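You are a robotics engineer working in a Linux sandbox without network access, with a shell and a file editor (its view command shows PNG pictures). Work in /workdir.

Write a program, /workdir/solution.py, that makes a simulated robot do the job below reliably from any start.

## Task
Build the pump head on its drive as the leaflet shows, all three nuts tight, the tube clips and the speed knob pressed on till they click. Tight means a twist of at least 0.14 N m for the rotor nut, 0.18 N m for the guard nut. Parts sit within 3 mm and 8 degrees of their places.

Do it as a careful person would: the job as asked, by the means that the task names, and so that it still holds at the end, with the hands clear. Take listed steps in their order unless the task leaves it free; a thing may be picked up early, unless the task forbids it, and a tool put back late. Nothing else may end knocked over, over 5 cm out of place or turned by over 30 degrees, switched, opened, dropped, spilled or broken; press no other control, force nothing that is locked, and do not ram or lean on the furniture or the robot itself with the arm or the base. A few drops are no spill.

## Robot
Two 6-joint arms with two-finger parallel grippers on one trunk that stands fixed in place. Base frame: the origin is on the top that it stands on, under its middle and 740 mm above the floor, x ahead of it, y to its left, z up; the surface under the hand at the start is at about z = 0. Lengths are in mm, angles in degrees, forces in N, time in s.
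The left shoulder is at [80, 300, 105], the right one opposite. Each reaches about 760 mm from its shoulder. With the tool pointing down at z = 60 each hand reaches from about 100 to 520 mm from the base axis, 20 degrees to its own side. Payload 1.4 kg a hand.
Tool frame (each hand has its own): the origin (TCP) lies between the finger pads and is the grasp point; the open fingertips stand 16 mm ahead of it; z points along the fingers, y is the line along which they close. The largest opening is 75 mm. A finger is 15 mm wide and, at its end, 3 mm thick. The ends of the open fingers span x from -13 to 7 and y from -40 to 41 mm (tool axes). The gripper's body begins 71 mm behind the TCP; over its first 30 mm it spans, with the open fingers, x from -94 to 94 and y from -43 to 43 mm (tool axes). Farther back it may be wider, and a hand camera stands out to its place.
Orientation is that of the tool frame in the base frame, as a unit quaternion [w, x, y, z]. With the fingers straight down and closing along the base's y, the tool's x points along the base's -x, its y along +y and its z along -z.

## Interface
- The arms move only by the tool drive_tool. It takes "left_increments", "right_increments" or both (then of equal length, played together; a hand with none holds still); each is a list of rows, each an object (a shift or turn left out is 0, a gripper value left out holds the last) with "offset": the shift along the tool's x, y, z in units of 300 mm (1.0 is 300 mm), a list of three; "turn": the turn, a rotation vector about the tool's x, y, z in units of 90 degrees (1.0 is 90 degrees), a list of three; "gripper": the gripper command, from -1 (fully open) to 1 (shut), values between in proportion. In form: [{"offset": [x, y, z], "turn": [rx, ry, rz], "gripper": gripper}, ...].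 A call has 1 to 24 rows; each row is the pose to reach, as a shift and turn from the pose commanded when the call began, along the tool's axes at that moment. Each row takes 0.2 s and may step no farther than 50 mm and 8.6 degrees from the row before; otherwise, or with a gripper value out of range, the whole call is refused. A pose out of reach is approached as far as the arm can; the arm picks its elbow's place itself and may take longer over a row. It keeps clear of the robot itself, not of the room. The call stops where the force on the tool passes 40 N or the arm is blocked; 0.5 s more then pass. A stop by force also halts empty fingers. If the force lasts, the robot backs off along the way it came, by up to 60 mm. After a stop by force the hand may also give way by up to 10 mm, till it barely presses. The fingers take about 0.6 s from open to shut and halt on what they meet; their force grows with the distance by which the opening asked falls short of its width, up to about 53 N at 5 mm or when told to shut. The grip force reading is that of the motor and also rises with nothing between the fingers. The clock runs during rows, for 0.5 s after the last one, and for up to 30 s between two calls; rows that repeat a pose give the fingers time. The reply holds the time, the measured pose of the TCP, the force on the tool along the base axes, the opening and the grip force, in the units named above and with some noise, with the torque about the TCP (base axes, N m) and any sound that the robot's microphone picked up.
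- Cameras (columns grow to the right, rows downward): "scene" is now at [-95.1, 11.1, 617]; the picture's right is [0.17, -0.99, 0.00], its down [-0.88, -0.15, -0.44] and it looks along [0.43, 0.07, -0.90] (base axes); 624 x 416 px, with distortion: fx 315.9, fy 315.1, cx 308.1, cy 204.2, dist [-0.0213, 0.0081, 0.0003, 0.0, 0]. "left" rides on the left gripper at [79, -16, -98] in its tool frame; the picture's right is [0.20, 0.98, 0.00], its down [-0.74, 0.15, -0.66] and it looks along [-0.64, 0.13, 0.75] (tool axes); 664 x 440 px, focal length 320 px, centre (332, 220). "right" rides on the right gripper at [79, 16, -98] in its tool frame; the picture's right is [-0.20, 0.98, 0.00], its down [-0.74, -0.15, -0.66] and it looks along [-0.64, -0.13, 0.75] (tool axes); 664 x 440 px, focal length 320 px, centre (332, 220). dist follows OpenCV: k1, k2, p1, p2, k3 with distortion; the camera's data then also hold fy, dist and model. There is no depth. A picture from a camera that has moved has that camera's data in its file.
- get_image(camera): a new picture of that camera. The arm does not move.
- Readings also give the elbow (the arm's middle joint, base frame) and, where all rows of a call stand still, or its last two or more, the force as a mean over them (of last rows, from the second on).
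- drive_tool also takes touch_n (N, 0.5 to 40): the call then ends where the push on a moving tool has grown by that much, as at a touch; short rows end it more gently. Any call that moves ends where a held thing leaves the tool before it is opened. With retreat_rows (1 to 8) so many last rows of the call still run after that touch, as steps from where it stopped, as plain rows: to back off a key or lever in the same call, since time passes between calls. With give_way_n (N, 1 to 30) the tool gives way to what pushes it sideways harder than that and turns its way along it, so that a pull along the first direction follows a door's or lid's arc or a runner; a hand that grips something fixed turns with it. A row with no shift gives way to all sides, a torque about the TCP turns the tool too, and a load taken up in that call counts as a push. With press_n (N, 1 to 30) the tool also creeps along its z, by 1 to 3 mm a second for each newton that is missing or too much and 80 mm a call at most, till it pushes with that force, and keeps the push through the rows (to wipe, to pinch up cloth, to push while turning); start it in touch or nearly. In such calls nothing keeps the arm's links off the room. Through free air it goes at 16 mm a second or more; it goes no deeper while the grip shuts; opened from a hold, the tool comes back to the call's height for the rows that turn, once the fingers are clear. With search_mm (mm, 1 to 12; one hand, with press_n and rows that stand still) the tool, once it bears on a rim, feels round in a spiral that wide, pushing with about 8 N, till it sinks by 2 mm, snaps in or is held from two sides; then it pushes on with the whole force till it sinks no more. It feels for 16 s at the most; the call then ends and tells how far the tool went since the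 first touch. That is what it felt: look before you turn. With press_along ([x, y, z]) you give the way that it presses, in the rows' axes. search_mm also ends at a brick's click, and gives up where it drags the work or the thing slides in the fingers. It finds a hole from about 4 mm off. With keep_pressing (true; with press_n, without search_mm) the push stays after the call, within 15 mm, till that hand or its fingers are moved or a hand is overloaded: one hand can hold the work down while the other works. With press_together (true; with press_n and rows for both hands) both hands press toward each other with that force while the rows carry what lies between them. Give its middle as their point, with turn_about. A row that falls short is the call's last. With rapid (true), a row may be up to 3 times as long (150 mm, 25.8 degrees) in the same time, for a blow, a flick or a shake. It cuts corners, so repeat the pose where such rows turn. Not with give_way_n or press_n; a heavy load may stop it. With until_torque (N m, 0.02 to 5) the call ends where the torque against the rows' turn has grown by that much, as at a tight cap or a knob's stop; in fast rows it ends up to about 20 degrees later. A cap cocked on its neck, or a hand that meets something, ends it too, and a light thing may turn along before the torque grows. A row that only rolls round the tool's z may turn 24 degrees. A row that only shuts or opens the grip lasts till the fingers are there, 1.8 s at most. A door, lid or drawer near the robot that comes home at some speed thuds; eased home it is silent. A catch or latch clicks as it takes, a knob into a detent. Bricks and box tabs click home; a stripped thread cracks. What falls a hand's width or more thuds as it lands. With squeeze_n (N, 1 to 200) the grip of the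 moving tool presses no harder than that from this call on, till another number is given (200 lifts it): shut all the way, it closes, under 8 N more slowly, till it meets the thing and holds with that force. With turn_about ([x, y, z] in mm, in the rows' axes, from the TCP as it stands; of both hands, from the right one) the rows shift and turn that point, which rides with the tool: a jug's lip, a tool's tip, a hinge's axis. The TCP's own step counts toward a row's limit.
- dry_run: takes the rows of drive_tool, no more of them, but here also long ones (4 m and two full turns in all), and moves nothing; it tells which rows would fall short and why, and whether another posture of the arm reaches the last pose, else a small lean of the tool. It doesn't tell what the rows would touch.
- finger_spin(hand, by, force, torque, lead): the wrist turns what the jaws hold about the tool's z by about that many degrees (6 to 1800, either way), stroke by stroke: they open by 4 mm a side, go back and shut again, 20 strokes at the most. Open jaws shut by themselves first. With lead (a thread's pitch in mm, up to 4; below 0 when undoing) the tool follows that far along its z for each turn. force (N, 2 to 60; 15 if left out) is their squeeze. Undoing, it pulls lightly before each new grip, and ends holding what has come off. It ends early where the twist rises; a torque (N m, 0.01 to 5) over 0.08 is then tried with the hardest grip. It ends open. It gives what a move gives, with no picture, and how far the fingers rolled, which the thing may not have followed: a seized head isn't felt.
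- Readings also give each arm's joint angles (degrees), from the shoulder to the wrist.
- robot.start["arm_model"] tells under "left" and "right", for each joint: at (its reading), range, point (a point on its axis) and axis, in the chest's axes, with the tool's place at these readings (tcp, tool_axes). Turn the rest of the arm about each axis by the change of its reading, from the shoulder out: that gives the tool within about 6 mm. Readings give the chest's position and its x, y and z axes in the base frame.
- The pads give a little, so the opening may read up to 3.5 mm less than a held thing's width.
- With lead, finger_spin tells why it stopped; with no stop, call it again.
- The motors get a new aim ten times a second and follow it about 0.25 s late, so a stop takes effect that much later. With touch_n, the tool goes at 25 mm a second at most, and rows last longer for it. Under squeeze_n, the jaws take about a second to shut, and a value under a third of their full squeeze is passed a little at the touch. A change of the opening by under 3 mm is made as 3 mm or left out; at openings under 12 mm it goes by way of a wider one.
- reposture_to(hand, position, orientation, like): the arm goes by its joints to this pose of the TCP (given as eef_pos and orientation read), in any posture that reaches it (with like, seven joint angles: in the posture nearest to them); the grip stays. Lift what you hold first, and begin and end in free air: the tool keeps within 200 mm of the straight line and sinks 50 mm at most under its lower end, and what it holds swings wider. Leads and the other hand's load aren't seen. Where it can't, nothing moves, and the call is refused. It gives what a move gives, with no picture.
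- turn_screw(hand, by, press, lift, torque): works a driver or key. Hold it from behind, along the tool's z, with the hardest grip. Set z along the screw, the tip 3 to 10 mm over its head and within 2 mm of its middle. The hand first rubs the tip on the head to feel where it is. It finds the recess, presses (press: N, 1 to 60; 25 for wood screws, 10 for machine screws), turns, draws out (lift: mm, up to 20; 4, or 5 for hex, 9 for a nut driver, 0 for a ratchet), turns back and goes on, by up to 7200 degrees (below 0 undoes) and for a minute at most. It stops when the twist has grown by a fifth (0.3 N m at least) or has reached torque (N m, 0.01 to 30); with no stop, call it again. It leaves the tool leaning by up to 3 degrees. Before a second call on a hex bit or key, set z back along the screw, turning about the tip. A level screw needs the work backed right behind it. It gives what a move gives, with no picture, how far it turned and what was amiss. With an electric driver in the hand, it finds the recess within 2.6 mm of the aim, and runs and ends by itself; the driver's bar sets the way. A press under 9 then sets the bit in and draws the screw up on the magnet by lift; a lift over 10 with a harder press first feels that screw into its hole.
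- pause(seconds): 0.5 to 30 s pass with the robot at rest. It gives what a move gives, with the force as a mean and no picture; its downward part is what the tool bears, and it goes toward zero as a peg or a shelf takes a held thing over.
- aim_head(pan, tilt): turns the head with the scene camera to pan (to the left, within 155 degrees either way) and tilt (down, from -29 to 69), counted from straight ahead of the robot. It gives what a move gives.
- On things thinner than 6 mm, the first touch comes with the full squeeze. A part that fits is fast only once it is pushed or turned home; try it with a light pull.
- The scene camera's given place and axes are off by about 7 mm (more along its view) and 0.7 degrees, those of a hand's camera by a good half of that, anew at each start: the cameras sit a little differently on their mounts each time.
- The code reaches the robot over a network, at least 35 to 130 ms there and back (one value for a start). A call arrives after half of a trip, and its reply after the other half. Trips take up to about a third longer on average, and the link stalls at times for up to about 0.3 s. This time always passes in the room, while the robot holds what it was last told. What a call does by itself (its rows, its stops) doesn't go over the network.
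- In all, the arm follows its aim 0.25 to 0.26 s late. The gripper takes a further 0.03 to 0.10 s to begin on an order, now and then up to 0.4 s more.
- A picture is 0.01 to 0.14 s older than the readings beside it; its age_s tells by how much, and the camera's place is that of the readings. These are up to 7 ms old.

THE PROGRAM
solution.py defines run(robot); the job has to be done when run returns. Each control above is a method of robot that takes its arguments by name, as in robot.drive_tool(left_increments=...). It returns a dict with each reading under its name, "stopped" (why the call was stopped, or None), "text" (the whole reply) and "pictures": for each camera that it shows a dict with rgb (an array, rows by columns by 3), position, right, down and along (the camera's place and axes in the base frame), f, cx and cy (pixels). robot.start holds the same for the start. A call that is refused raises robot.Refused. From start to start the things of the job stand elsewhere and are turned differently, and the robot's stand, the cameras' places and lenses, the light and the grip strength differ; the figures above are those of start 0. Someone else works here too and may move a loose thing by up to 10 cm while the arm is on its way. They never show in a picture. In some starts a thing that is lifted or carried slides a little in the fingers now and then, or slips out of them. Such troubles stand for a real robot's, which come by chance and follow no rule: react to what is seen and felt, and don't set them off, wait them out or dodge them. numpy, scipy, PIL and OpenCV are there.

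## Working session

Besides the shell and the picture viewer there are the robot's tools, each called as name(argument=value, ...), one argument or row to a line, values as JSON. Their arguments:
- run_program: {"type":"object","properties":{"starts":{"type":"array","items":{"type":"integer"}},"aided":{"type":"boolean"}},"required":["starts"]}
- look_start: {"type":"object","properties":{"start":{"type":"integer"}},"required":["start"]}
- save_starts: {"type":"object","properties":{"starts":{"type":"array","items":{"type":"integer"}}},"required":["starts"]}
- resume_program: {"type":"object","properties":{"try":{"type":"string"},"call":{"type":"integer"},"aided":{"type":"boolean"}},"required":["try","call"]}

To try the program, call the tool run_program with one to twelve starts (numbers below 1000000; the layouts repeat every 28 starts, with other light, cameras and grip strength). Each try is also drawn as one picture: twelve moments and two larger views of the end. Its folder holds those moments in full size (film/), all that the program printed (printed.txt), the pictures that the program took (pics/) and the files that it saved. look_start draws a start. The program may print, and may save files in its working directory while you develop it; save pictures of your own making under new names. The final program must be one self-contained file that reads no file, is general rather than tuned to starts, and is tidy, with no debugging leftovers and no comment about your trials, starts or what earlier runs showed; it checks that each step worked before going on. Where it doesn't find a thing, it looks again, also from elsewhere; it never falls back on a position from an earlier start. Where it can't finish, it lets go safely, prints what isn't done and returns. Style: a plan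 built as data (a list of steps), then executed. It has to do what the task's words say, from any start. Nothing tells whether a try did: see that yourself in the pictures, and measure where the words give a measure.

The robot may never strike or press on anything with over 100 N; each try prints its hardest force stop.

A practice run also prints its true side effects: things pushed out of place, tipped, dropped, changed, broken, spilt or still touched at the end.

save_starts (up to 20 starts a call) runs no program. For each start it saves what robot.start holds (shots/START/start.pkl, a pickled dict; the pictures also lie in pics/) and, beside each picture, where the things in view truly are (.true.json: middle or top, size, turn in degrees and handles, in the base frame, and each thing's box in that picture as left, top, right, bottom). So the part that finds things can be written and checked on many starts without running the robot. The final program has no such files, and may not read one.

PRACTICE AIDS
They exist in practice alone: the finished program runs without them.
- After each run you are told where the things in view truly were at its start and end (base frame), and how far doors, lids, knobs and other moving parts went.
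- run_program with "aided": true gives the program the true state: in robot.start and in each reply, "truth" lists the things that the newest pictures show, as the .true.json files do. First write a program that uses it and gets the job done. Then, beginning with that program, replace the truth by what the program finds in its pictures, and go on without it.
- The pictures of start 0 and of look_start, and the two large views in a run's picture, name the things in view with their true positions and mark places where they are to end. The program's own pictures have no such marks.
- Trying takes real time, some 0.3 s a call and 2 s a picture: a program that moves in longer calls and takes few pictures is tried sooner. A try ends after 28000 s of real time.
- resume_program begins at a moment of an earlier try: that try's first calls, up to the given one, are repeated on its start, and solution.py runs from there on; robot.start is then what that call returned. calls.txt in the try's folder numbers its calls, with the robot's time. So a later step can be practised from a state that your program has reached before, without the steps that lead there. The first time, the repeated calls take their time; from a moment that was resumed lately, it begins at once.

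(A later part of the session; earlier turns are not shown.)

```bash
cd /workdir; sed -n 1,290p src/k_skills.py
```

```text
# ---------------------------------------------------------------- taking and putting

Seat = namedtuple("Seat", "parent pose entry")


def seat_pose(seat, height=0.0):
    return raised(seat.parent.pose @ seat.pose, height)


def seat_site(seat):
    return Site(seat_pose(seat), (3, 8, seat.entry / 2 + 8, seat.entry + 17), (3, 1.5), 0, 0)


def height_over(thing, seat):
    return thing.pose[2, 3] - seat_pose(seat)[2, 3]


def get_bearings(bench):
    """Finds what stands on the bench, and learns each arm's errors by looking at the drive from several sides."""
    for thing in bench.placed():
        if not thing.parent:
            thing.distrust()
    for arm in bench.arms:
        arm.doubt()
        if not bench.drive.known and not np.allclose(arm.joints, parked(arm), atol=10):
            bench.see_fingers(bench.shoot(arm))
            arm.move([np.r_[arm.aim[0], parked(arm)[1:]], parked(arm)], OPEN)
    bench.link.call("aim_head", pan=0, tilt=55)
    bench.link.call("pause", seconds=1)
    bench.hunt(bench.drive)
    for arm in bench.arms:
        earlier, middle = [], apply(bench.drive.pose, [(-10, 0, DECK + 5)])
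        for distance in (280, 240, 200, 220):
            shot = bench.shoot(bench.go_to_view(middle, distance, earlier, [arm], [bench.drive]))
            if not bench.see(shot, bench.drive):
                raise DriveMoved("the drive is not where it was seen")
            bench.see_fingers(shot)
            bench.see_fixtures(shot, [bench.drive])
    bench.survey()


def inspect(bench, thing):
    """Looks at a loose thing from close by until it is clear how it lies, and at what lies around it."""
    earlier, doubts = [], 0
    for _ in range(18):
        if not thing.known:
            bench.hunt(thing)
            earlier, doubts = [], 0
        try:
            shot = bench.view(thing, 150 + 1.2 * thing.shape.radius, earlier)
        except Setback:
            bench.refute(thing)
            continue
        bench.see_fixtures(shot)
        verdict = bench.identify(shot, thing, 6 + 2.5 * doubts)
        if verdict:
            for other in bench.things[len(FIXTURES):]:
                if other.known and not other.seen_close and norm(other.centre - thing.centre) < 130:
                    bench.identify(shot, other, 6)
            return
        doubts += 1 if verdict is None else 2
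        if doubts >= 5 and thing.known:
            bench.refute(thing)
    raise Setback(f"the {thing.name} was not found")


def close_in(bench, arm, aim, things, over, tolerance):
    """Brings a hand down on the pose that aim() gives, after looks at the things from just over it."""
    if not arm.admits(arm.line_rows(aim(), 10)):
        raise Setback("the robot does not let the arm go that way")
    for attempt in range(3):
        arm.settle(raised(aim(), over), tolerance=tolerance if attempt else 2.5, tries=3)
        for thing, seen in bench.look(arm, things).items():
            if seen is False:
                raise Setback(f"the {thing.name} has moved")
        if norm((arm.pose - aim())[:2, 3]) < 2.5 * tolerance:
            break
    goal = aim()
    if norm((arm.pose - goal)[:2, 3]) > tolerance:
        arm.settle(raised(goal, over), tolerance=0.7 * tolerance, tries=3)
    arm.slide(goal, 6)
    beyond = 0.0
    while arm.pose[2, 3] - goal[2, 3] > 0.8 and beyond < 6:
        beyond += min(arm.pose[2, 3] - goal[2, 3], 3)
        arm.slide(raised(goal, -beyond), 3)
        if arm.reading("force")[2] > 3:
            break
    note("closed in", to_twist(inv(goal) @ arm.pose), arm.reading("force"))
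    if arm.pose[2, 3] - goal[2, 3] > 3:
        raise Setback(f"the fingers came down on something near the {things[-1].name}")
    return goal


def take(bench, thing, leg):
    """Grasps a thing, lifts it and makes sure how it sits in the fingers."""
    arm, grasp = leg.arm, thing.kind.grasps[leg.grasp]
    thing.relabel(leg.take.turn)
    goal, opening = skewed(thing, leg.skew) @ grasp.pose, min(grasp.width + 2 * leg.take.gap, OPEN)
    thing.shunned.append((arm, goal))
    thing.vain_grasps += 1
    over = np.clip(apply(thing.pose, thing.shape.corners)[:, 2].max() + 5 - apply(goal, (0, 0, 14))[2], 12, 30)
    bench.travel(arm, arm.solve(raised(goal, LIFT[-1])), opening)
    goal = close_in(bench, arm, lambda: skewed(thing, leg.skew) @ grasp.pose, [thing], over, 0.6 + leg.take.gap / 7)
    arm.grip(0, thing.kind.squeeze)
    jammed = leg.skew and 0.8 < arm.opening - grasp.width < opening - grasp.width - 1
    if leg.skew:
        thing.put(skewed(thing, leg.skew * (0.3 if jammed else 1)), (1.5, 1.5, 0.5, 1, 1, abs(leg.skew) / 3))
    thing.hand_to(arm)
    arm.held, arm.grasp, arm.taken_at = thing, grasp._replace(width=arm.opening) if jammed else grasp, goal
    if not holds(arm):
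        let_go(arm, None, leg.take.gap)
        thing.distrust()
        raise Setback(f"the fingers have not closed on the {thing.name}")
    thing.loosen((0.6, 4, 0.6, 3, 1, 3), grasp.point)
    if not leg.skew:
        thing.pin(inv(grasp.pose), (50, 0.3, 50, 0.7, 50, 0.7), grasp.point)
    thing.vain_grasps = 0
    arm.rise(LIFT[-1])
    check_hold(bench, arm)


def holds(arm):
    return -4.5 < arm.opening - arm.grasp.width < 2.5


def check_hold(bench, arm, things=(), watcher=None):
    """Looks how the held thing sits in the fingers, and at other things; a watching hand's camera helps."""
    if watcher:
        shots = [bench.shoot(arm), bench.shoot(watcher)]
        seen = {**bench.see_all(shots, things), arm.held: bench.see_twice(shots, arm.held)}
    else:
        seen = bench.look(arm, [arm.held, *things])
    if not holds(arm) or seen[arm.held] is False:
        raise Setback(f"the {arm.held.name} has slipped")
    for thing in things:
        if seen[thing] is False:
            raise Setback(f"the {thing.name} has moved")


def let_go(arm, parent, gap_=3):
    arm.held.hand_to(parent)
    arm.held = None
    arm.grip(min(max(arm.grasp.width, arm.opening) + 2 * gap_, OPEN))
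    arm.rise(LIFT[-1])


def carrying(arm, pose):
    """The tool's pose that puts the held thing at a pose."""
    return pose @ inv(arm.held.within_parent().pose)


def set_down(bench, arm, goal, floor, gap_):
    """Puts the held thing on a surface with the hand over a pose, and lets it find its rest."""
    thing = arm.held
    lowest = apply(goal @ thing.within_parent().pose, thing.shape.corners)[:, 2].min()
    goal = raised(goal, max(floor - lowest, floor + 1 - apply(goal, LOWEST[2:, :3])[:, 2].min()))
    bench.travel(arm, arm.solve(raised(goal, LIFT[-1])))
    arm.settle(raised(goal, 12), tolerance=1.5, tries=2)
    arm.slide(raised(goal, -1), 4)
    note("set down", to_twist(inv(goal) @ arm.pose), arm.reading("force"))
    let_go(arm, None, gap_)
    thing.loosen((4, 4, 1, 3, 3, 5))
    thing.set_loose()


def rest_goal(leg):
    """The tool's pose that puts the held thing on a resting site, leaning if the hand can't tilt far enough."""
    rest = leg.site.pose @ leg.put.turn
    goal = carrying(leg.arm, rest)
    pivot = apply(inv(goal) @ rest, leg.arm.grasp.point)
    return goal @ shift(*pivot) @ rot_y(-leg.put.lean) @ shift(*-pivot)


def fetch(bench, thing, seat):
    """Gets a thing into a hand with a grasp that reaches its seat."""
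    for _ in range(6):
        inspect(bench, thing)
        end = seat_site(seat)
        leg = next_leg(bench, thing, end)
        if leg is None or thing.small and thing.vain_grasps > 3:
            thing.vain_grasps = 0
            drag_free(bench, thing)
            continue
        note("leg", leg.arm.hand, thing.kind.grasps[leg.grasp][1:], leg.skew, leg.take.gap, leg.put.lean, leg.site.pose[:3, 3])
        take(bench, thing, leg)
        if leg.site is end and np.isfinite(present_hold(bench.space(leg.arm, alone=True), end).cost):
            return leg.arm
        if leg.site is end or joint_room(leg.arm.solve(raised(rest_goal(leg), np.array(LIFT)))).min() < 1.5:
            leg = unloading(bench, leg.arm)
        set_down(bench, leg.arm, rest_goal(leg), 0, leg.put.gap)
    raise Setback(f"no grasp brings the {thing.name} to its seat")


def put_back(bench, arm):
    """Puts the held thing back where it was taken or, failing that, on a free place."""
    corners = arm.held.shape.corners
    bench.park(bench.other(arm))
    arm.rise(70)
    with suppress(Setback):
        set_down(bench, arm, arm.taken_at, apply(arm.taken_at @ inv(arm.grasp.pose), corners)[:, 2].min(), 5)
    if arm.held:
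        leg = unloading(bench, arm)
        set_down(bench, arm, rest_goal(leg), 0, leg.put.gap)


def lay_down(arm):
    """Lowers the held thing straight down onto whatever is there, and lets go."""
    rows = arm.solve(raised(arm.pose, -np.arange(0, arm.pose[2, 3], 5)))
    arm.play_rows(rows[:max(np.cumprod(joint_room(rows) > 0).sum(), 1)], touch_n=8)
    let_go(arm, None)


def free_hands(bench):
    """Gets the hands empty and clear after a setback."""
    for arm in sorted(bench.arms, key=lambda arm: bool(arm.held)):
        if arm.held:
            arm.grip(0, arm.held.kind.squeeze)
        if arm.held and arm.opening < 1.5:
            arm.lose()
        if arm.held:
            put_back(bench, arm)
        elif not np.allclose(arm.joints, parked(arm), atol=10):
            if arm.reading("finger_force") > 3 and arm.opening > 1.5:
                arm.grip(min(arm.opening + 8, OPEN))
            arm.rise(30)


# ---------------------------------------------------------------- laying on

SEARCH = [(0, 0), (-1.2, 0), (0, 0), (1.2, 0), (-0.6, 1.0), (-0.6, -1.0), (-2.4, 0), (2.4, 0)]
SLACK_SEATED = (2, 2, 5, 4, 4, 5)


def post_watcher(bench, watcher, thing, seat, earlier):
    """Has the free hand look from the side at where the other brings a thing, as one camera can't tell its distance."""
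    try:
        bench.go_to_view(thing.outposts + (seat.entry + 4 - height_over(thing, seat)) * UP, 260, earlier, [watcher], [thing])
    except Setback:
        return None
    return watcher


def engage(bench, arm, seat):
    """Brings the held thing over its seat and a little way on. Gives the seat in the like turn that it has chosen."""
    thing = arm.held
    seat = seat._replace(pose=seat.pose @ present_hold(bench.space(arm, alone=True), seat_site(seat)).turn)
    watcher, earlier, beneath = None, [], [bench.drive, seat.parent]

    def hover(pose, tolerance):
        if bench.space(arm, alone=True).room(arm.solve(carrying(arm, pose)[None]), arm.opening)[0] < -3:
            raise Setback(f"the {thing.name} sits too badly in the fingers to reach its seat")
        arm.settle(carrying(arm, pose), thing.within_parent().pose[:3, 3], tolerance)
        check_hold(bench, arm, beneath, watcher)

    bench.travel(arm, arm.solve(carrying(arm, seat_pose(seat, seat.entry + 16))))
    for attempt, (ahead, aside) in enumerate(SEARCH):
        if attempt % 3 == (0 if thing.small else 1):
            watcher = post_watcher(bench, bench.other(arm), thing, seat, earlier) or watcher
        if attempt % 3 == 0:
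            hover(seat_pose(seat, seat.entry + 10), 1.5)
        offset = shift(*(-unit(arm.pose[:3, 0] * (1, 1, 0)) * ahead + unit(arm.pose[:3, 1] * (1, 1, 0)) * aside))
        for _ in range(4):
            hover(offset @ seat_pose(seat, seat.entry + 4), 0.45)
            miss = to_twist(inv(offset @ seat_pose(seat, seat.entry + 4)) @ thing.pose)
            note("miss", miss)
            if norm(miss[:2]) < 0.6 and norm(miss[3:]) < 1.2:
                break
        arm.slide(carrying(arm, offset @ seat_pose(seat, seat.entry - 8)), 3)
        for radius in (0, 2, 4):
            wiggle(arm, radius, 0)
            note("down", radius, to_twist(inv(seat_pose(seat, seat.entry)) @ thing.pose), arm.reading("force"))
            if height_over(thing, seat) < seat.entry - 4:
                bench.park(bench.other(arm))
                return seat
        arm.slide(carrying(arm, seat_pose(seat, seat.entry + 10)), 8)
    raise Setback(f"the {thing.name} did not go onto its seat")


def wiggle(arm, radius, twist):
    """Circles the command and twists it to and fro about the held thing's axis, keeping the push."""
    if radius:
        pivot, aim = shift(*arm.held.pose[:3, 3]), arm.frames(arm.aim)[6]
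        turns = np.radians(np.arange(1, 13) * 60)
        swell = np.minimum(np.arange(1, 13) / 2, 1) * np.minimum(np.arange(11, -1, -1) / 4, 1)
        circling = shift(radius * swell * np.cos(turns), radius * swell * np.sin(turns), 0)
        rows = arm.solve(circling @ pivot @ rot_z(twist * swell * np.sin(turns * 0.75)) @ inv(pivot) @ aim)
        if joint_room(rows).min() > 0:
            arm.play_rows(rows)
```

```bash
cd /workdir; sed -n 290,600p src/k_skills.py
```

```text
            arm.play_rows(rows)


def sink(arm, seat, rest):
    """Lowers a thing that has gone onto its seat, down to the height at which it comes to rest or as far as it goes."""
    thing, stuck = arm.held, 0
    while stuck < 4:
        goal = max(height_over(thing, seat) - 15, rest - 3 - 2 * stuck)
        arm.slide(carrying(arm, seat_pose(seat, goal)), 5)
        note("sink", round(goal, 1), to_twist(inv(seat_pose(seat)) @ thing.pose), arm.reading("force"))
        if height_over(thing, seat) < rest + 2.2:
            return
        if height_over(thing, seat) > goal + 5:
            stuck += 1
            wiggle(arm, 1.5, 2.5 * stuck)
    arm.slide(arm.pose, 5)


def misfit(thing, seat):
    """How far a thing lies beside its seat and over it, and by how much it is turned from the nearest like turn."""
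    pose = inv(seat_pose(seat)) @ thing.pose
    turned = angle_between(pose[:3, 2] * np.sign(pose[2, 2]), UP) if len(thing.kind.turns) > 4 else gap(thing.kind.turns, pose)[1].min()
    centre = apply(pose, thing.shape.centre) - thing.shape.centre
    return norm(centre[:2]), centre[2], turned


def confirm(bench, arm, thing, seat, highest):
    """Makes sure by sight that a thing sits on its seat, no higher than given; if not, it counts as loose again."""
    earlier = []
    for attempt in range(3):
        shot = bench.view(thing, 170, earlier, [arm]) if attempt else bench.shoot(arm)
        for beneath in dict.fromkeys([bench.drive, seat.parent]):
            bench.see(shot, beneath)
        if bench.see(shot, thing, [SLACK_SEATED]):
            aside, over, turned = misfit(thing, seat)
            note("misfit", thing.name, np.array([aside, over, turned]))
            if aside < 2.3 and -2.5 < over < highest and turned < 6:
                return
    thing.set_loose()
    raise Setback(f"the {thing.name} does not sit on its seat")


def lay_on(bench, thing, seat, rest):
    """Fetches a thing and lays it on its seat, on which it comes to rest at a height."""
    arm = fetch(bench, thing, seat)
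    seat = engage(bench, arm, seat)
    sink(arm, seat, rest)
    drop = max(height_over(thing, seat) - rest - 2, 0)
    let_go(arm, seat.parent)
    thing.loosen((1, 1, 2 + drop, 2, 2, 2))
    thing.pin(raised(seat.pose, rest), (0.25, 0.25, 1 + rest / 3 + drop, 0.4, 0.4, 3))
    confirm(bench, arm, thing, seat, rest + 2)
    if not rest:
        turned = heading((inv(seat.pose) @ thing.within_parent().pose)[:3, 0])
        thing.put(seat.pose @ rot_z(turned), (0.4, 0.4, 0.2, 0.2, 0.2, 1.5), seat.parent)


# ---------------------------------------------------------------- pressing and dragging

Press = namedtuple("Press", "cost arm bearing tilt")
PRESS_OPENING, PRESS_FORCES, DRAG_FORCE = 8.0, (8, 14, 19, 24, 29, 34), 4


def press_pose(thing, bearing, tilt):
    """The tool's pose with the lowest edges of the fingertips on the middle of a thing's top."""
    top = apply(thing.pose, thing.shape.corners)[:, 2].max()
    return shift(*thing.centre[:2], top) @ pointing(bearing, tilt) @ shift(-np.clip(0.5 * tilt, -6, 6), 0, -13.7)


def best_press(bench, thing, bearings, force, way=np.zeros(3)):
    """How the fingertips best press on a thing's top, where it lies and all along a way."""
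    options = []
    for arm, tilt in itertools.product(bench.arms, (0, -10, 10, 20, 30, 40, 50)):
        space, costs = bench.space(arm, [thing], alone=True), np.full(len(bearings), abs(tilt) / 8)
        for share in np.linspace(0, 1, int(norm(way) / 30) + 1):
            poses = shift(*share * way) @ press_pose(thing, bearings, tilt)
            pushing = arm.pushing(poses, force)
            wrist_give = norm(np.nan_to_num(pushing - arm.solve(poses))[:, 3:], axis=1)
            costs += posture_costs(arm, poses, (25,)) + crowding_costs(space, poses, (-3, 5, 25), PRESS_OPENING)
            costs += np.where(joint_room(pushing) > 2, wrist_give / 3, np.inf)
        options.append(Press(costs.min(), arm, bearings[costs.argmin()], tilt))
    return min(options, key=lambda press: press.cost)


def touch_top(bench, thing, press):
    """Sets the fingertips on a thing's top, and gives the tool's pose there."""
    note("press with", press.arm.hand, round(press.bearing), press.tilt, round(press.cost, 1))
    if not np.isfinite(press.cost):
        raise Setback(f"the hands have no room to press on the {thing.name}")
    bench.travel(press.arm, press.arm.solve(raised(press_pose(thing, press.bearing, press.tilt), 25)), PRESS_OPENING)
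    return close_in(bench, press.arm, lambda: press_pose(thing, press.bearing, press.tilt), [bench.drive, thing], 8, 0.8)


def drag_free(bench, thing):
    """Draws a thing that can't be grasped where it lies to a freer place, with the fingertips on its top."""
    options = [(best_press(bench, thing, np.arange(0, 360, 15), DRAG_FORCE, way), way) for way in ways_out(bench, thing)[:12]]
    options = [option for option in options if option[0].cost < 60]
    if not options:
        raise Setback(f"the {thing.name} can neither be grasped nor be drawn free")
    press, way = options[0]
    note("drag", way)
    goal, arm = touch_top(bench, thing, press), press.arm
    shares = np.r_[0, 0, 0, np.linspace(0, 1, int(norm(way) / 6)), 1]
    arm.play_rows(arm.pushing(shift(*np.outer(way, shares)) @ goal, DRAG_FORCE))
    arm.slide(raised(arm.pose, 6), 4)
    bench.suspect(thing, thing.centre + (arm.pose - goal)[:3, 3] * (1, 1, 0), arm.camera().pose[:3, 3])
    thing.distrust()
    arm.rise(20)


def press_home(bench, thing, seat):
    """Pushes on a thing's top with the fingertips, harder and harder, till it clicks."""
    across = (-30, -15, 0, 15, 30, 150, 165, 180, 195, 210) if "clip" in thing.name else range(0, 360, 15)
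    press = best_press(bench, thing, heading(thing.pose[:3, 1]) + np.array(across), PRESS_FORCES[-1])
    goal, arm = touch_top(bench, thing, press), press.arm
    for force in PRESS_FORCES:
        sunk = raised(goal, min(arm.pose[2, 3] - goal[2, 3], 0))
        free = arm.play_rows(np.linspace(arm.aim, arm.pushing(sunk, force), 5)[[1, 2, 3, 4, 4]])
        note("pressed", force, to_twist(shift(*-goal[:3, 3]) @ arm.pose @ inv(goal) @ shift(*goal[:3, 3])), arm.reading("force"), bench.link.sounds)
        if not free or clicked(bench):
            break
    arm.play_rows(np.linspace(arm.aim, arm.solve(raised(goal, 6)), 6)[1:])
    arm.rise(20)
    thing.loosen((0.3, 0.3, 2, 0.5, 0.5, 0.5))
    confirm(bench, arm, thing, seat, 2 if clicked(bench) else seat.entry)
    if not clicked(bench):
        raise Setback(f"the {thing.name} has not clicked")


def clicked(bench):
    return any("snap" in sound or "click" in sound for sound in bench.link.sounds)


# ---------------------------------------------------------------- screwing down

Sweep = namedtuple("Sweep", "arm tilt bearings")
PITCH, NUT_OPENING = 1.0, 40.0
LIGHT_GRIP, FIRM_GRIP, HARDEST_GRIP = 10, 25, 200
TIGHT_READING = 0.42


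def nut_grip(nut_pose, bearings, tilt):
    return shift(*apply(nut_pose, (0, 0, 11.5))) @ pointing(bearings, tilt) @ shift(0, 0, -8)


def best_sweep(bench, nut, seat):
    """The arm, the tilt and the bearings, in clockwise order, that turn a nut farthest in one stroke."""
    bearings, best = np.arange(350, -360, -10.0), (0, None)
    for arm in bench.arms:
        space = bench.space(arm, [nut], alone=True)
        for tilt in (0, 10, -10, 20, 30):
            joints = arm.solve(raised(nut_grip(seat_pose(seat), bearings, tilt), np.array([[0], [8], [32]])))
            fit = (joint_room(joints[:2]).min(axis=0) > 6) & (space.room(joints[0], NUT_OPENING + 2, far=6) > 2)
            for good, run in itertools.groupby(range(len(bearings)), fit.__getitem__):
                run = list(run)
                if good and joint_room(joints[2, run]).max() > 4:
                    best = max(best, (len(run) - abs(tilt) / 4, Sweep(arm, tilt, bearings[run])), key=lambda option: option[0])
    if best[0] < 3:
        raise Setback(f"the hands have no room to turn the {nut.name}")
    return best[1]


class Spanner:
    """A hand that turns a nut on its post, stroke by stroke."""

    def __init__(self, bench, nut, seat):
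        self.bench, self.nut, self.seat = bench, nut, seat
        self.arm, self.tilt, bearings = best_sweep(bench, nut, seat)
        self.first, self.last = bearings[0], bearings[-1]
        self.clear = bearings[joint_room(self.arm.solve(self.pose(bearings, 32))).clip(max=12).argmax()]
        note("sweep", self.arm.hand, self.tilt, self.first, self.last, self.clear)

    def pose(self, bearing, height):
        return raised(nut_grip(seat_pose(self.seat), bearing, self.tilt), height)

    @property
    def height(self):
        return height_over(self.nut, self.seat)

    @property
    def bearing(self):
        middle = (self.first + self.last) / 2
        return middle + wrap(heading(self.arm.pose[:3, 1]) - 90 - middle)

    def arrive(self):
        self.bench.travel(self.arm, self.arm.solve(self.pose(self.clear, 32)), NUT_OPENING)
        close_in(self.bench, self.arm, lambda: self.pose(self.clear, self.height), [self.bench.drive, self.nut], 14, 0.8)

    def swing(self, end, step, push=0.0, **options):
        """Turns the hand about the post to a bearing; with a push it follows the thread. Tells whether it got there."""
        start = self.bearing
        bearings = np.linspace(start, end, int(abs(end - start) / step) + 2)[1:]
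        heights = np.maximum(self.height + bool(push) * PITCH * (bearings - start) / 360, 0) - push
        return self.arm.play_rows(self.arm.solve(self.pose(bearings, heights)), rapid=True, **options)

    def take_grip(self, bearing, squeeze):
        if not self.swing(bearing, 15):
            raise Setback("the hand met something")
        self.arm.grip(0, squeeze)
        if not 20 < self.arm.opening < 30:
            raise Setback(f"the fingers have not closed on the {self.nut.name}")

    def release(self):
        """Lets go, and looks how far down the nut is."""
        self.arm.grip(NUT_OPENING)
        self.nut.loosen((0.1, 0.1, 0.6, 0.1, 0.1, 0.1))
        if self.bench.look(self.arm, [self.bench.drive, self.nut])[self.nut] is False:
            raise Setback(f"the {self.nut.name} is not where it was")
        note("height", round(self.height, 2))

    def stroke(self, start, end, squeeze):
        """Turns the nut from one bearing toward another, and gives the turn."""
        self.take_grip(start, squeeze)
        start = self.bearing
        self.swing(end, 15, 1.5, until_torque=0.25)
        turned = start - self.bearing
        note("stroke", round(turned), self.arm.reading("wrist_torque"), self.arm.reading("force"), self.arm.opening)
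        self.release()
        return turned

    def run_down(self):
        """Spins the nut till it is near its seat. If it doesn't follow the thread, it is backed off and gripped harder."""
        stroke_lead = PITCH * (self.first - self.last) / 360
        for squeeze in (LIGHT_GRIP, FIRM_GRIP, FIRM_GRIP):
            lowest, idle = self.height, 0
            while idle < 1.5 * PITCH / stroke_lead + 1:
                if self.height < stroke_lead + 0.3:
                    return
                self.stroke(self.first, self.last, squeeze)
                lowest, idle = (self.height, 0) if self.height < lowest - 0.5 * PITCH else (lowest, idle + 1)
            if self.height < 2:
                return
            self.stroke(self.last, self.first, FIRM_GRIP)
        raise Setback(f"the {self.nut.name} does not follow its thread")

    def creep(self):
        """Turns on in small steps while the nut resists. Tells whether the twist has shown it to be tight."""
        start = self.bearing
        for bearing in np.arange(start - 2, max(start - 40, self.last - 3), -2):
            self.arm.play_rows(self.arm.solve(self.pose(np.full(3, bearing), self.height)))
            twist = self.arm.reading("wrist_torque")[2]
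            note("creep", round(start - bearing), round(start - self.bearing, 1), twist)
            if twist >= TIGHT_READING:
                return True
        return False

    def tighten(self):
        """Turns the nut slowly with the hardest grip till it is tight."""
        for _ in range(int(1200 / (self.first - self.last)) + 3):
            self.take_grip(self.first, HARDEST_GRIP)
            tight = False
            while not tight and self.bearing > self.last + 4 and not self.swing(self.last, 6, 1.5, until_torque=0.15):
                tight = self.creep()
            self.release()
            if tight:
                return
        raise Setback(f"the {self.nut.name} has not come tight")

    def leave(self):
        self.swing(self.clear, 15)
        self.arm.rise(30)


def screw_down(bench, nut, seat):
    """Runs a nut down its thread and tightens it."""
    spanner = Spanner(bench, nut, seat)
    spanner.arrive()
    spanner.run_down()
    spanner.tighten()
    spanner.leave()
    if spanner.height > 1.5:
        raise Setback(f"the {nut.name} is tight before it has reached its seat")
```

```bash
cd /workdir; grep -n "GUARD_STAND\|GUARD_REST\|GUARD_HEIGHT" src/*.py; cat src/da_survey.py; cat dev/lib.py
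```

```text
src/c_models.py:13:ROTOR_BASE, HUB_TOP, PLATE_HEIGHT, TRACK_HEIGHT, GUARD_HEIGHT, PEG_LENGTH = 7.0, 26.0, 8.0, 37.0, 8.0, 9.2
src/c_models.py:14:BOARD_TOP, GUARD_REST = 14.0, 10.0
src/c_models.py:103:    shape, top = Shape(2.0), GUARD_HEIGHT
src/c_models.py:199:GUARD_STAND = Shape().block(0, 0, 90, 12, -GUARD_REST, 0).block(-45, 0, 14, 62, -GUARD_REST, 0).block(45, 0, 14, 62, -GUARD_REST, 0)
src/h_bench.py:16:TOPS = {"drive": (112, 70, DECK), "board": (68, 92, BOARD_TOP), "guard": (78, 28, GUARD_HEIGHT)}
src/h_bench.py:59:        return bodies + ([(GUARD_STAND, self.stand)] if self.stand is not None else [])
src/h_bench.py:196:        if thing.name == "guard" and thing.pose[2, 3] > GUARD_REST / 2:
src/h_bench.py:211:            return [under(GUARD_REST), under(0)]
src/h_bench.py:316:                for pose in view.sweep(kind, GUARD_REST if thing.name == "guard" else 0, 10 if thing is self.rack else 5)]


# ---------------------------------------------------------------- searching the bench in a picture

# Colours as logarithms, less the bench top's: brightness, red over blue, green over both; then the brightness's spread.
COLOURS = {"bench": (0, 0, 0, 0.17), "cream": (0.3, 0.14, 0.03, 0.15), "paper": (0.3, 0.1, 0.01, 0.3),
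           "slate": (0.05, -0.11, 0, 0.15), "steel": (-0.15, -0.04, 0, 0.3), "metal": (-0.17, 0.01, 0, 0.7),
           "black": (-0.85, -0.08, 0, 0.27), "white": (0.52, 0.05, 0, 0.19), "teal": (-0.75, -0.62, 0.24, 0.35),
           "orange": (-0.1, 0.58, 0.04, 0.38), "brass": (-0.15, 0.86, 0.28, 0.4), "blue": (-0.35, -1.1, -0.05, 0.45),
           "red": (-0.75, 1.25, -0.6, 0.5)}
VIVID = ("brass", "blue", "red")
TINTS = np.array([[1 / 3, 1, -0.5], [1 / 3, 0, 1], [1 / 3, -1, -0.5]], np.float32)
CELL = 3.0
GRID = np.stack(np.meshgrid(np.arange(0, 720, CELL), np.arange(-600, 600, CELL), [0], indexing="ij"), axis=-1)[:, :, 0]


def likeness(tints, colour):
    *mean, spread = COLOURS[colour]
    hue = 0.045 + 0.32 * np.hypot(*mean[1:]) + 0.04 * abs(mean[0]) + 0.15 * max(spread - 0.3, 0)
    misses = np.clip(tints, *np.float32([(-1, -9, -9), (0.6, 9, 9)])) - np.float32(mean)
    return np.exp(-0.5 * np.sum(np.square(misses / np.float32([spread, hue, 0.7 * hue])), axis=-1))


def disc_mean(layer, outer, inner=-1.0):
    steps = np.arange(-int(outer / CELL), int(outer / CELL) + 1) * CELL
    radii = np.hypot(steps[:, None], steps)
    kernel = np.float32((radii <= outer) & (radii > inner))
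    return cv2.filter2D(np.float32(layer), -1, kernel / kernel.sum())


def peaks(scores, apart, count):
    """The cells of the best scores that lie well apart."""
    scores, cells = scores.copy(), []
    for _ in range(count):
        cells.append(np.unravel_index(scores.argmax(), scores.shape))
        scores[norm(GRID - GRID[cells[-1]], axis=-1) < apart] = -1
    return cells


class TopView:
    """A picture laid over a grid of the bench, less what is covered by things that are known."""

    def __init__(self, picture, eye, robot_hulls, balls, hulls):
        self.picture, self.eye = picture, eye
        self.free = np.ones(picture.rgb.shape[:2], np.uint8)
        self._pixels = {}
        for centre, radius in zip(apply(inv(eye), balls[:, :3]), balls[:, 3]):
            if centre[2] > radius + 20:
                cv2.circle(self.free, picture.project(centre).astype(int).tolist(),
                           int(picture.focal[0] * radius * norm(centre) / centre[2] ** 2), 0, -1)
        self.uncovered = self.free
        self.cover(robot_hulls)
        self.uncovered = self.free
        self.cover(hulls)
        self.tints = np.log(picture.rgb + 3) @ TINTS
        near = self.in_sight(0) & (norm(GRID - (260, 0, 0), axis=-1) < 380)
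        self.tints -= np.median(self.layer(0)[near], axis=0) if near.any() else 0

    def cover(self, hulls, floor=0.0):
        """Leaves out what these solids hide of all that is higher than the floor, in place of the ones given before."""
        self.free = self.uncovered.copy()
        for corners in hulls:
            corners = apply(inv(self.eye), np.maximum(corners, (-np.inf, -np.inf, floor)) if corners[:, 2].max() > floor else corners)
            ahead, behind = corners[corners[:, 2] > 10], corners[corners[:, 2] <= 10]
            cuts = [a + (b - a) * (a[2] - 10) / (a[2] - b[2]) for a in ahead for b in behind]
            if len(ahead):
                pixels = np.clip(self.picture.project(np.array([*ahead, *cuts])), -2e4, 2e4)
                outline = cv2.convexHull(pixels.round().astype(np.int32))
                cv2.polylines(cv2.fillConvexPoly(self.free, outline, 0), [outline], True, 0, 4)

    def pixels(self, height):
        if height not in self._pixels:
            points = apply(inv(self.eye), GRID + height * UP)
            self._pixels[height] = np.float32(self.picture.project(points)), self.picture.shows(points)
        return self._pixels[height]

    def in_sight(self, height):
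        pixels, shown = self.pixels(height)
        return shown & (sample_image(self.free, pixels) > 0)

    def layer(self, height):
        return sample_image(self.tints, self.pixels(height)[0])

    def colour_share(self, kind, pose):
        """How much of a thing's upper faces has its colour."""
        points = apply(inv(self.eye) @ pose, top_points(kind.shape, 30))
        return likeness(sample_image(self.tints, self.picture.project(points)[None]), kind.colour).mean()

    def shows_colour(self, kind, pose):
        """Whether a small thing's colour fills its outline, at a pose in the camera's frame."""
        corners = kind.shape.corners
        shares = np.random.default_rng(0).dirichlet(np.full(len(corners), 3 / len(corners)), 150)
        pixels = self.picture.project(apply(pose, shares @ corners))[None]
        tints = sample_image(self.tints, pixels)[sample_image(self.uncovered, pixels) > 0]
        hues = np.array([COLOURS[colour][1:3] for colour in (*VIVID, "bench")])
        votes = np.bincount(norm(tints[:, None, 1:] - hues, axis=2).argmin(axis=1), minlength=4) * (1, 1, 1, 0.4)
        if votes.argmax() < len(VIVID):
            return kind.colour == VIVID[votes.argmax()]
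        dark, light = np.percentile(tints[:, 0], (30, 85))
        return {"black": dark < -0.2, "white": light > -0.2}.get(kind.colour, False)

    def spots(self, colour, count, height, ground, region):
        """Scores and centres of the spots at a height that have a small thing's colour and size, on a ground's colour."""
        seen, tints, usual = region & self.in_sight(height), self.layer(height), np.float32(COLOURS[ground][:3])
        plain = np.float32(seen * likeness((tints - usual) / 1.6, "bench"))
        tints = tints - (cv2.GaussianBlur((tints - usual) * plain[..., None], (0, 0), 8)
                         / (cv2.GaussianBlur(plain, (0, 0), 8)[..., None] + 1e-3))
        alike, bare, around = seen * likeness(tints, colour), seen * likeness(tints, ground), disc_mean(seen, 27, 19) + 0.05
        scores = (disc_mean(alike, 9) * np.clip(1 - 1.5 * disc_mean(alike * (1 - bare), 27, 19) / around, 0, 1)
                  * np.minimum(2 * disc_mean(bare, 27, 19) / around, 1))
        return [(scores[cell], GRID[cell] + height * UP) for cell in peaks(scores, 20, count)]

    def blots(self, kind, count):
        """The centres of busy patches that have a thing's colour and size."""
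        slope = np.sum(np.square(np.concatenate(self.picture.slopes, axis=2)), axis=2)
        busy = sample_image(slope / (slope + np.float32(2 * self.picture.grain) ** 2), self.pixels(12)[0]) ** 2
        busy *= self.in_sight(12) * np.sqrt(likeness(self.layer(12), kind.colour))
        alone = disc_mean(busy, 30) - disc_mean(busy, 70, 45) / (disc_mean(self.in_sight(12), 70, 45) + 0.05)
        return [GRID[cell] for cell in peaks(cv2.GaussianBlur(alone, (0, 0), 3), 30, count)]

    def edges(self, height, tangent):
        """How clearly edges with a tangent run through each cell."""
        pixels = self.pixels(height)[0]
        step = self.picture.project(apply(inv(self.eye), GRID[2::4, 2::4] + height * UP + unit(np.array(tangent)))) - pixels[2::4, 2::4]
        bins = np.round(heading(step) * BINS / 180 + BINS / 2).astype(int).repeat(4, axis=0).repeat(4, axis=1) % BINS
        sight = self.in_sight(height)
        columns, rows = np.moveaxis(np.where(sight[..., None], pixels + 0.5, 0).astype(int), -1, 0)
        return self.picture.edge_maps(1.5)[bins, rows, columns] * sight

    def sweep(self, kind, foot, count):
        """The poses at which a large thing's upper edges and colour are found."""
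        shape, high = kind.shape, np.array([0, 0, 1e4])
        points, tangents, weights = shape.edges(high)
        chosen = np.flatnonzero((weights > 0.45) & (np.abs(tangents[:, 2]) < 0.9) & ~hidden(high, points, shape.solids, -0.25))
        chosen = chosen[::len(chosen) // 45 + 1]
        points, tangents, faces = points[chosen], tangents[chosen], top_points(shape, 20)
        heights = [(np.round((some[:, 2] + foot) / step) * step).tolist() for some, step in ((points, 4), (faces, 20))]
        edges = lru_cache(maxsize=120)(self.edges)
        alike = {height: self.in_sight(height) * likeness(self.layer(height), kind.colour) for height in set(heights[1])}
        best, yaws = np.zeros(GRID.shape[:2], np.float32), np.zeros(GRID.shape[:2])
        for yaw in np.arange(0, kind.rests[0].period, 500 / shape.radius):
            turned = np.round(2 * apply(rot_z(yaw), tangents)) + 0.0
            on_edges = gather([edges(height, tuple(tangent)) for height, tangent in zip(heights[0], turned)], apply(rot_z(yaw), points))
            scores = on_edges * (0.3 + gather([alike[height] for height in heights[1]], apply(rot_z(yaw), faces)))
            yaws[scores > best] = yaw
            best = np.maximum(best, scores)
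        return [shift(*GRID[cell][:2], foot) @ rot_z(yaws[cell]) for cell in peaks(best, 20, count)]


def gather(layers, offsets):
    """For each cell the mean of the layers, each read at its offset from that cell."""
    total = np.zeros(GRID.shape[:2], np.float32)
    for layer, (i, j) in zip(layers, np.round(offsets[:, :2] / CELL).astype(int)):
        total[max(-i, 0):-i if i > 0 else None, max(-j, 0):-j if j > 0 else None] += layer[
            max(i, 0):i if i < 0 else None, max(j, 0):j if j < 0 else None]
    return total / len(layers)


def top_points(shape, count):
    """Points spread over the faces of a shape that show from above."""
    low, high = shape.corners.min(axis=0), shape.corners.max(axis=0)
    points = np.random.default_rng(0).uniform(low, high, (12 * count, 3)) * (1, 1, 0) + (high[2] + 1) * UP
    normals, depths = shape.solids[..., 2:3], -(shape.solids[..., :3] @ points.T + shape.solids[..., 3:] + 0.0)
    with np.errstate(divide="ignore", invalid="ignore"):
        drops = -depths / np.where(np.abs(normals) < 1e-6, 1e-9, normals)
    enter = np.where(normals > -1e-6, drops, -np.inf).max(axis=1)
    leave = np.where(normals <= -1e-6, drops, np.inf).min(axis=1)
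    drop = np.where(enter < leave, enter, np.inf).min(axis=0)
    return (points - drop[:, None].clip(0, 1e4) * UP)[drop < 1e3][:count]
import glob,sys,pickle,json,time,os
sys.path.insert(0,'/workdir/dev')
for _f in sorted(glob.glob('/workdir/src/*.py')): exec(compile(open(_f).read(),_f,'exec'))
from mont import mont
np.set_printoptions(precision=2,suppress=True,linewidth=170)
NONE=np.zeros((0,FACES,4))
def draw(p,items,size=420,pad=14,flip=True):
    """items: (shape,pose,blockers)"""
    U=[p.outline(*it).pixels for it in items]; uv=np.concatenate(U)
    if not len(uv): uv=np.array([[0,0],p.size])
    lo=np.maximum(uv.min(0)-pad,0).astype(int);hi=np.minimum(uv.max(0)+pad,p.size).astype(int); s=size/(hi-lo).max()
    im=cv2.resize((255*(p.rgb[lo[1]:hi[1],lo[0]:hi[0],::-1]/255)**.8).astype('u1'),None,fx=s,fy=s,interpolation=cv2.INTER_CUBIC)
    for u,c in zip(U,itertools.cycle([(0,255,0),(255,0,255),(0,255,255),(255,255,0)])):
        for q in (u-lo+.5)*s-.5: cv2.circle(im,tuple((q*16).astype(int)),12,c,-1,cv2.LINE_AA,4)
    return np.ascontiguousarray(im[::-1,::-1] if flip else im)
def label(im,t): cv2.putText(im,t,(3,16),0,.5,(0,0,255),2); return im
class _R:
    class Refused(Exception): pass
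    def __init__(s,n=1): s.start=pickle.load(open(f'/workdir/shots/{n}/start.pkl','rb'))
def _hooks():
    s=open('/workdir/dev/hooks.py').read(); exec(s[s.index('def snapshot'):s.index('_tm=')],globals())
_hooks()
def load(run,k):
    """bench, arm, picture, truth as they were when picture k of a run was taken"""
    cam,rgb,G,f,m,dist,snap,truth=pickle.load(open(glob.glob(f'/workdir/runs/{run}*/k{k:03d}.pkl')[0],'rb'))
    p=Picture(dict(rgb=rgb,f=f[0],fy=f[1],cx=m[0],cy=m[1],dist=dist,right=G[:3,0],down=G[:3,1],along=G[:3,2],position=G[:3,3]))
    b=Bench(_R(),PARTS); restore(b,snap); arm=None
    if cam!='scene': arm=[a for a in b.arms if a.hand==cam][0]; arm.joints=joint_angles(cam,G@inv(arm.given_mount))
    return b,arm,p,truth
```

```bash
cd /workdir; sed -n 1,140p src/c_models.py; sed -n 95,184p src/e_filter.py
```

```text
# ---------------------------------------------------------------- the things, each in its own frame, foot at z = 0

QUARTERS = list(itertools.product((-1, 1), repeat=2))
DECK = 55.0
SHAFT, SHAFT_TOP, SQUARE_TOP = (-27.5, 10.0), 102.0, 79.0
POST_SPAN, POST_TOP = 64.2, 113.0
STUB, STUB_TOP = (84.8, -40.1), 68.0
SOCKET_SPAN, SOCKET_Y, SOCKET_TOP = 26.05, -52.2, 65.3
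PIN_SPAN, PIN_TOP = 18.0, 34.0
ROLLER_SEAT = 8.0
ROTOR_BASE, HUB_TOP, PLATE_HEIGHT, TRACK_HEIGHT, GUARD_HEIGHT, PEG_LENGTH = 7.0, 26.0, 8.0, 37.0, 8.0, 9.2
BOARD_TOP, GUARD_REST = 14.0, 10.0


def drive_shape():
    shape, bevel = Shape(2.0), 3.5
    x, y, z = 112.5 - bevel, 70 - bevel, DECK - bevel
    shape.block(0, 0, 2 * x + bevel, 2 * y + bevel, 0, z + bevel / 2).block(0, 0, 2 * x, 2 * y, 0, DECK)
    for side in (1, -1):
        shape.rounding((-x, side * y, z), (x, side * y, z), bevel, (0, side, 1), 47)
        shape.rounding((side * x, -y, z), (side * x, y, z), bevel, (side, 0, 1), 47)
        post, socket = (SHAFT[0] + side * POST_SPAN, SHAFT[1]), (SHAFT[0] + side * SOCKET_SPAN, SOCKET_Y)
        shape.rod(*post, 2.85, DECK, POST_TOP).circle(*post, POST_TOP, 2.3, 0.3)
        shape.box(*socket, 21.6, 17.5, DECK, SOCKET_TOP, foot_weight=1).rectangle(*socket, SOCKET_TOP, 10.5, 6.45)
    for i, j in QUARTERS:
        shape.rounding((i * x, j * y, bevel), (i * x, j * y, z), bevel, (i, j, 0), 47)
    shape.box(*SHAFT, 7.6, 7.6, DECK, SQUARE_TOP, 0.5, 0.3)
    shape.rod(*SHAFT, 2.85, SQUARE_TOP, SHAFT_TOP).circle(*SHAFT, SHAFT_TOP, 2.3, 0.3)
    shape.rod(*STUB, 2.9, DECK, STUB_TOP).circle(*STUB, STUB_TOP, 2.3, 0.3).circle(*STUB, DECK, 2.9, 0.3)
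    return shape.rectangle(84.7, 30.1, DECK, 40, 20)


def rotor_shape():
    shape = Shape().box(0, 0, 50, 50, 0, ROTOR_BASE).box(0, 0, 13.5, 13.5, ROTOR_BASE, HUB_TOP)
    for i, j in QUARTERS:
        pin = (i * PIN_SPAN, j * PIN_SPAN)
        shape.rod(*pin, 2.48, ROTOR_BASE, PIN_TOP).circle(*pin, PIN_TOP, 2.0, 0.3)
    return shape.rectangle(0, 0, HUB_TOP, 9.1, 9.1)


def plate_shape():
    shape = Shape().box(0, 0, 50, 50, 0.3, PLATE_HEIGHT - 0.3, foot_weight=1).circle(0, 0, PLATE_HEIGHT - 0.3, 3.4, 0.5)
    for i, j in QUARTERS:
        shape.circle(i * PIN_SPAN, j * PIN_SPAN, PLATE_HEIGHT - 0.3, 2.85, 0.5)
    return shape


def roller_shape():
    shape = Shape(1.2).rod(0, 0, 11, 0.4, 17.6)
    for z in (0.4, 17.6):
        shape.circle(0, 0, z, 11).circle(0, 0, z, 2.7)
    return shape


def nut_shape():
    shape = Shape(1.2).rod(0, 0, 13.3, 5.8, 16).rod(0, 0, 7.9, 0.6, 5.8).column(0, 0, 7, 0, 0.6).bored(16, True)
    shape.circle(0, 0, 0.6, 7.8, 0.8).circle(0, 0, 0, 3.8, 0.5)
    return shape.circle(0, 0, 16, 13.3).circle(0, 0, 5.8, 13.3).circle(0, 0, 16, 3.35)


def knob_shape():
    shape = Shape(1.2).rod(0, 0, 12.65, 0, 17.5).column(0, 0, 11.5, 0, 19.3).bored(19.3, False)
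    return shape.circle(0, 0, 19.3, 11.5).circle(0, 0, 17.5, 12.65, 0.6).circle(0, 0, 0, 12.65).circle(0, 0, 0, 3.2)


def clip_shape():
    width, depth, slot, floor, top = 19.5, 15.3, 6.2, 15.6, 29.6
    shape = Shape(1.2).box(0, 0, 9.6, 5.4, 0.2, PEG_LENGTH, foot_weight=1).block(0, 0, width, depth, PEG_LENGTH, floor)
    shape.rectangle(0, 0, PEG_LENGTH, width, depth)
    for side in (1, -1):
        prong = (side * (width + slot) / 4, 0, (width - slot) / 2, depth)
        shape.block(*prong, floor, top).rectangle(*prong[:2], top, *prong[2:])
        shape.line((-slot / 2, side * depth / 2, floor), (slot / 2, side * depth / 2, floor))
    for i, j in QUARTERS:
        shape.line((i * width / 2, j * depth / 2, PEG_LENGTH), (i * width / 2, j * depth / 2, top))
        shape.line((i * slot / 2, j * depth / 2, floor), (i * slot / 2, j * depth / 2, top))
    return shape


def track_shape():
    shape, arc, inner, outer, top = Shape(2.0), (-39.7, 219.7), 39.9, 51.0, TRACK_HEIGHT - 0.2
    angles = np.linspace(*arc, 19)
    for i in range(18):
        shape.solid(np.concatenate([circle_points(0, 0, z, radius, angles[i:i + 2])
                                    for z in (0, top) for radius in (inner + 0.3, outer)]))
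    for radius in (inner, outer):
        shape.circle(0, 0, top, radius, 1, arc).circle(0, 0, 0.2, radius, 0.6, arc)
    shape.rounding((0, 0, 0), (0, 0, top), outer, (0, 1, 0), 130)
    for end in arc:
        face = [circle_points(0, 0, z, radius, end) for z, radius in ((0, inner), (top, inner), (top, outer), (0, outer))]
        for i in range(4):
            shape.line(face[i - 1], face[i])
    for side, middle in ((1, 0), (-1, 180)):
        x = side * POST_SPAN
        shape.rod(x, 0, 8.9, 0, top).block(side * 54, 0, 10, 10, 0, top).circle(x, 0, top, 3.6)
        shape.circle(x, 0, top, 8.9, 1, (middle - 145, middle + 145)).circle(x, 0, 0.2, 8.9, 0.6)
    return shape


def guard_shape():
    shape, top = Shape(2.0), GUARD_HEIGHT
    for side in (1, -1):
        shape.block(side * 47.6, 0, 60.8, 56, 0, top).block(0, side * 22.6, 40, 10.8, 0, top)
        shape.circle(side * POST_SPAN, 0, top, 3.4, 0.6)
    for i, j in QUARTERS:
        shape.line((i * 78, j * 28, 0), (i * 78, j * 28, top), 0.5)
    return shape.rectangle(0, 0, top, 156, 56).rectangle(0, 0, 0, 156, 56, 0.7).circle(0, 0, top, 17.1)


def leaflet_shape():
    face = np.array([(0, -210, 12), (0, 210, 12), (138, 210, 273), (138, -210, 273)], float)
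    shape = Shape(6.0).solid(np.concatenate([face, face * (1, 1, 0)]))
    for i in range(4):
        shape.line(face[i - 1], face[i])
    return shape


def board_shape():
    shape = Shape(3.0).box(0, 0, 136, 184, 0, BOARD_TOP)
    for x, y in itertools.product((-46, 0, 46), (-69, -23, 23, 69)):
        shape.column(x, y, 2.5, BOARD_TOP, BOARD_TOP + 7)
    return shape


def rack_shape():
    shape = Shape(3.0).box(0, 0, 46, 196, 0, 30).block(0, 0, 19, 171, 30, 80)
    for y in range(-76, 77, 38):
        shape.circle(0, y, 79, 7.5, 0.5).circle(0, y, 30, 8.5, 0.5)
    return shape


Grasp = namedtuple("Grasp", "pose width point tilt cost")
Rest = namedtuple("Rest", "turn period tipping cost")
Kind = namedtuple("Kind", "shape turns grasps rests squeeze colour")
ROUND = rot_z(np.arange(0, 360, 15))


def grasps(grips, tilts, depths, behind=0.0):
        self.update(relation, match.pose, damping @ match.information, damping @ match.pull)


class Thing:
    """A thing on the bench, in a hand or on another thing, which is then its parent."""

    def __init__(self, filter_, name, kind):
        self.filter, self.name, self.kind, self.shape = filter_, name, kind, kind.shape
        self.block = filter_.add(np.zeros(6))
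        self.parent, self.anchor = None, None
        self.seen_close, self.seen_from, self.shunned, self.vain_hunts = False, None, [], 0
        self.sightings, self.lost_at, self.chances, self.vain_grasps = [], None, None, 0

    def within_parent(self):
        return Estimate.exact(self.anchor) @ self.filter.twist(self.block)

    def locate(self):
        return self.parent.locate() @ self.within_parent() if self.parent else self.within_parent()

    @property
    def small(self):
        return self.shape.radius < 25

    @property
    def known(self):
        return self.anchor is not None and getattr(self.parent, "known", True)

    @property
    def pose(self):
        return self.locate().pose

    @property
    def centre(self):
        return apply(self.pose, self.shape.centre)

    @property
    def outposts(self):
        """Some points spread over its outside."""
        corners = self.shape.corners
        return apply(self.pose, corners[np.linspace(0, len(corners) - 1, min(len(corners), 32)).astype(int)]) + UP

    def put(self, pose, sigmas, parent=None):
        """Starts afresh from a pose in the parent's frame."""
        self.parent, self.anchor = parent, pose
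        self.filter.renew(self.block, spread_in(pose, self.shape.centre, sigmas))

    def distrust(self):
        """Takes its place for a mere guess."""
        if self.seen_close and self.known:
            self.lost_at, self.chances = self.centre, None
        self.seen_close = False

    def forget(self):
        self.distrust()
        self.parent, self.anchor = None, None

    def sighted_again(self, eye, pose):
        """Notes a pose at which it seems to lie, and tells whether it was seen to lie so from elsewhere."""
        earlier = [before for place, before in self.sightings if norm(place - eye) > 50]
        if self.seen_close and self.known:
            earlier.append(self.pose)
        self.sightings.append((eye, pose))
        gaps = [gap(before @ self.kind.turns, pose) for before in earlier]
        return any(np.any((distances < 6) & (angles < 16)) for distances, angles in gaps)

    def set_loose(self):
        """Takes it to rest where it last was, or somewhere below."""
        self.hand_to(None)
        self.seen_from = self.centre + 500 * UP

    def hand_to(self, parent):
        estimate = parent.locate().inverse() @ self.locate() if parent else self.locate()
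        self.filter.rebase(self.block, estimate)
        self.parent, self.anchor = parent, estimate.pose

    def relabel(self, turn):
        """Takes a like turn of the thing for its pose."""
        estimate = self.within_parent() @ Estimate.exact(turn)
        self.filter.rebase(self.block, estimate)
        self.anchor = estimate.pose

    def loosen(self, sigmas, point=None):
        """Allows that it has moved by so much along its parent's axes, and turned so much about a point of its own."""
        point = self.shape.centre if point is None else point
        self.filter.cov[self.block, self.block] += spread_in(self.within_parent().pose, point, sigmas)

    def pin(self, pose, sigmas, point=None):
        """Takes in that it lies at a pose in its parent's frame, within the sigmas."""
        point = self.shape.centre if point is None else point
        self.filter.update(self.within_parent, pose, inv(spread_in(pose, point, sigmas)))
```

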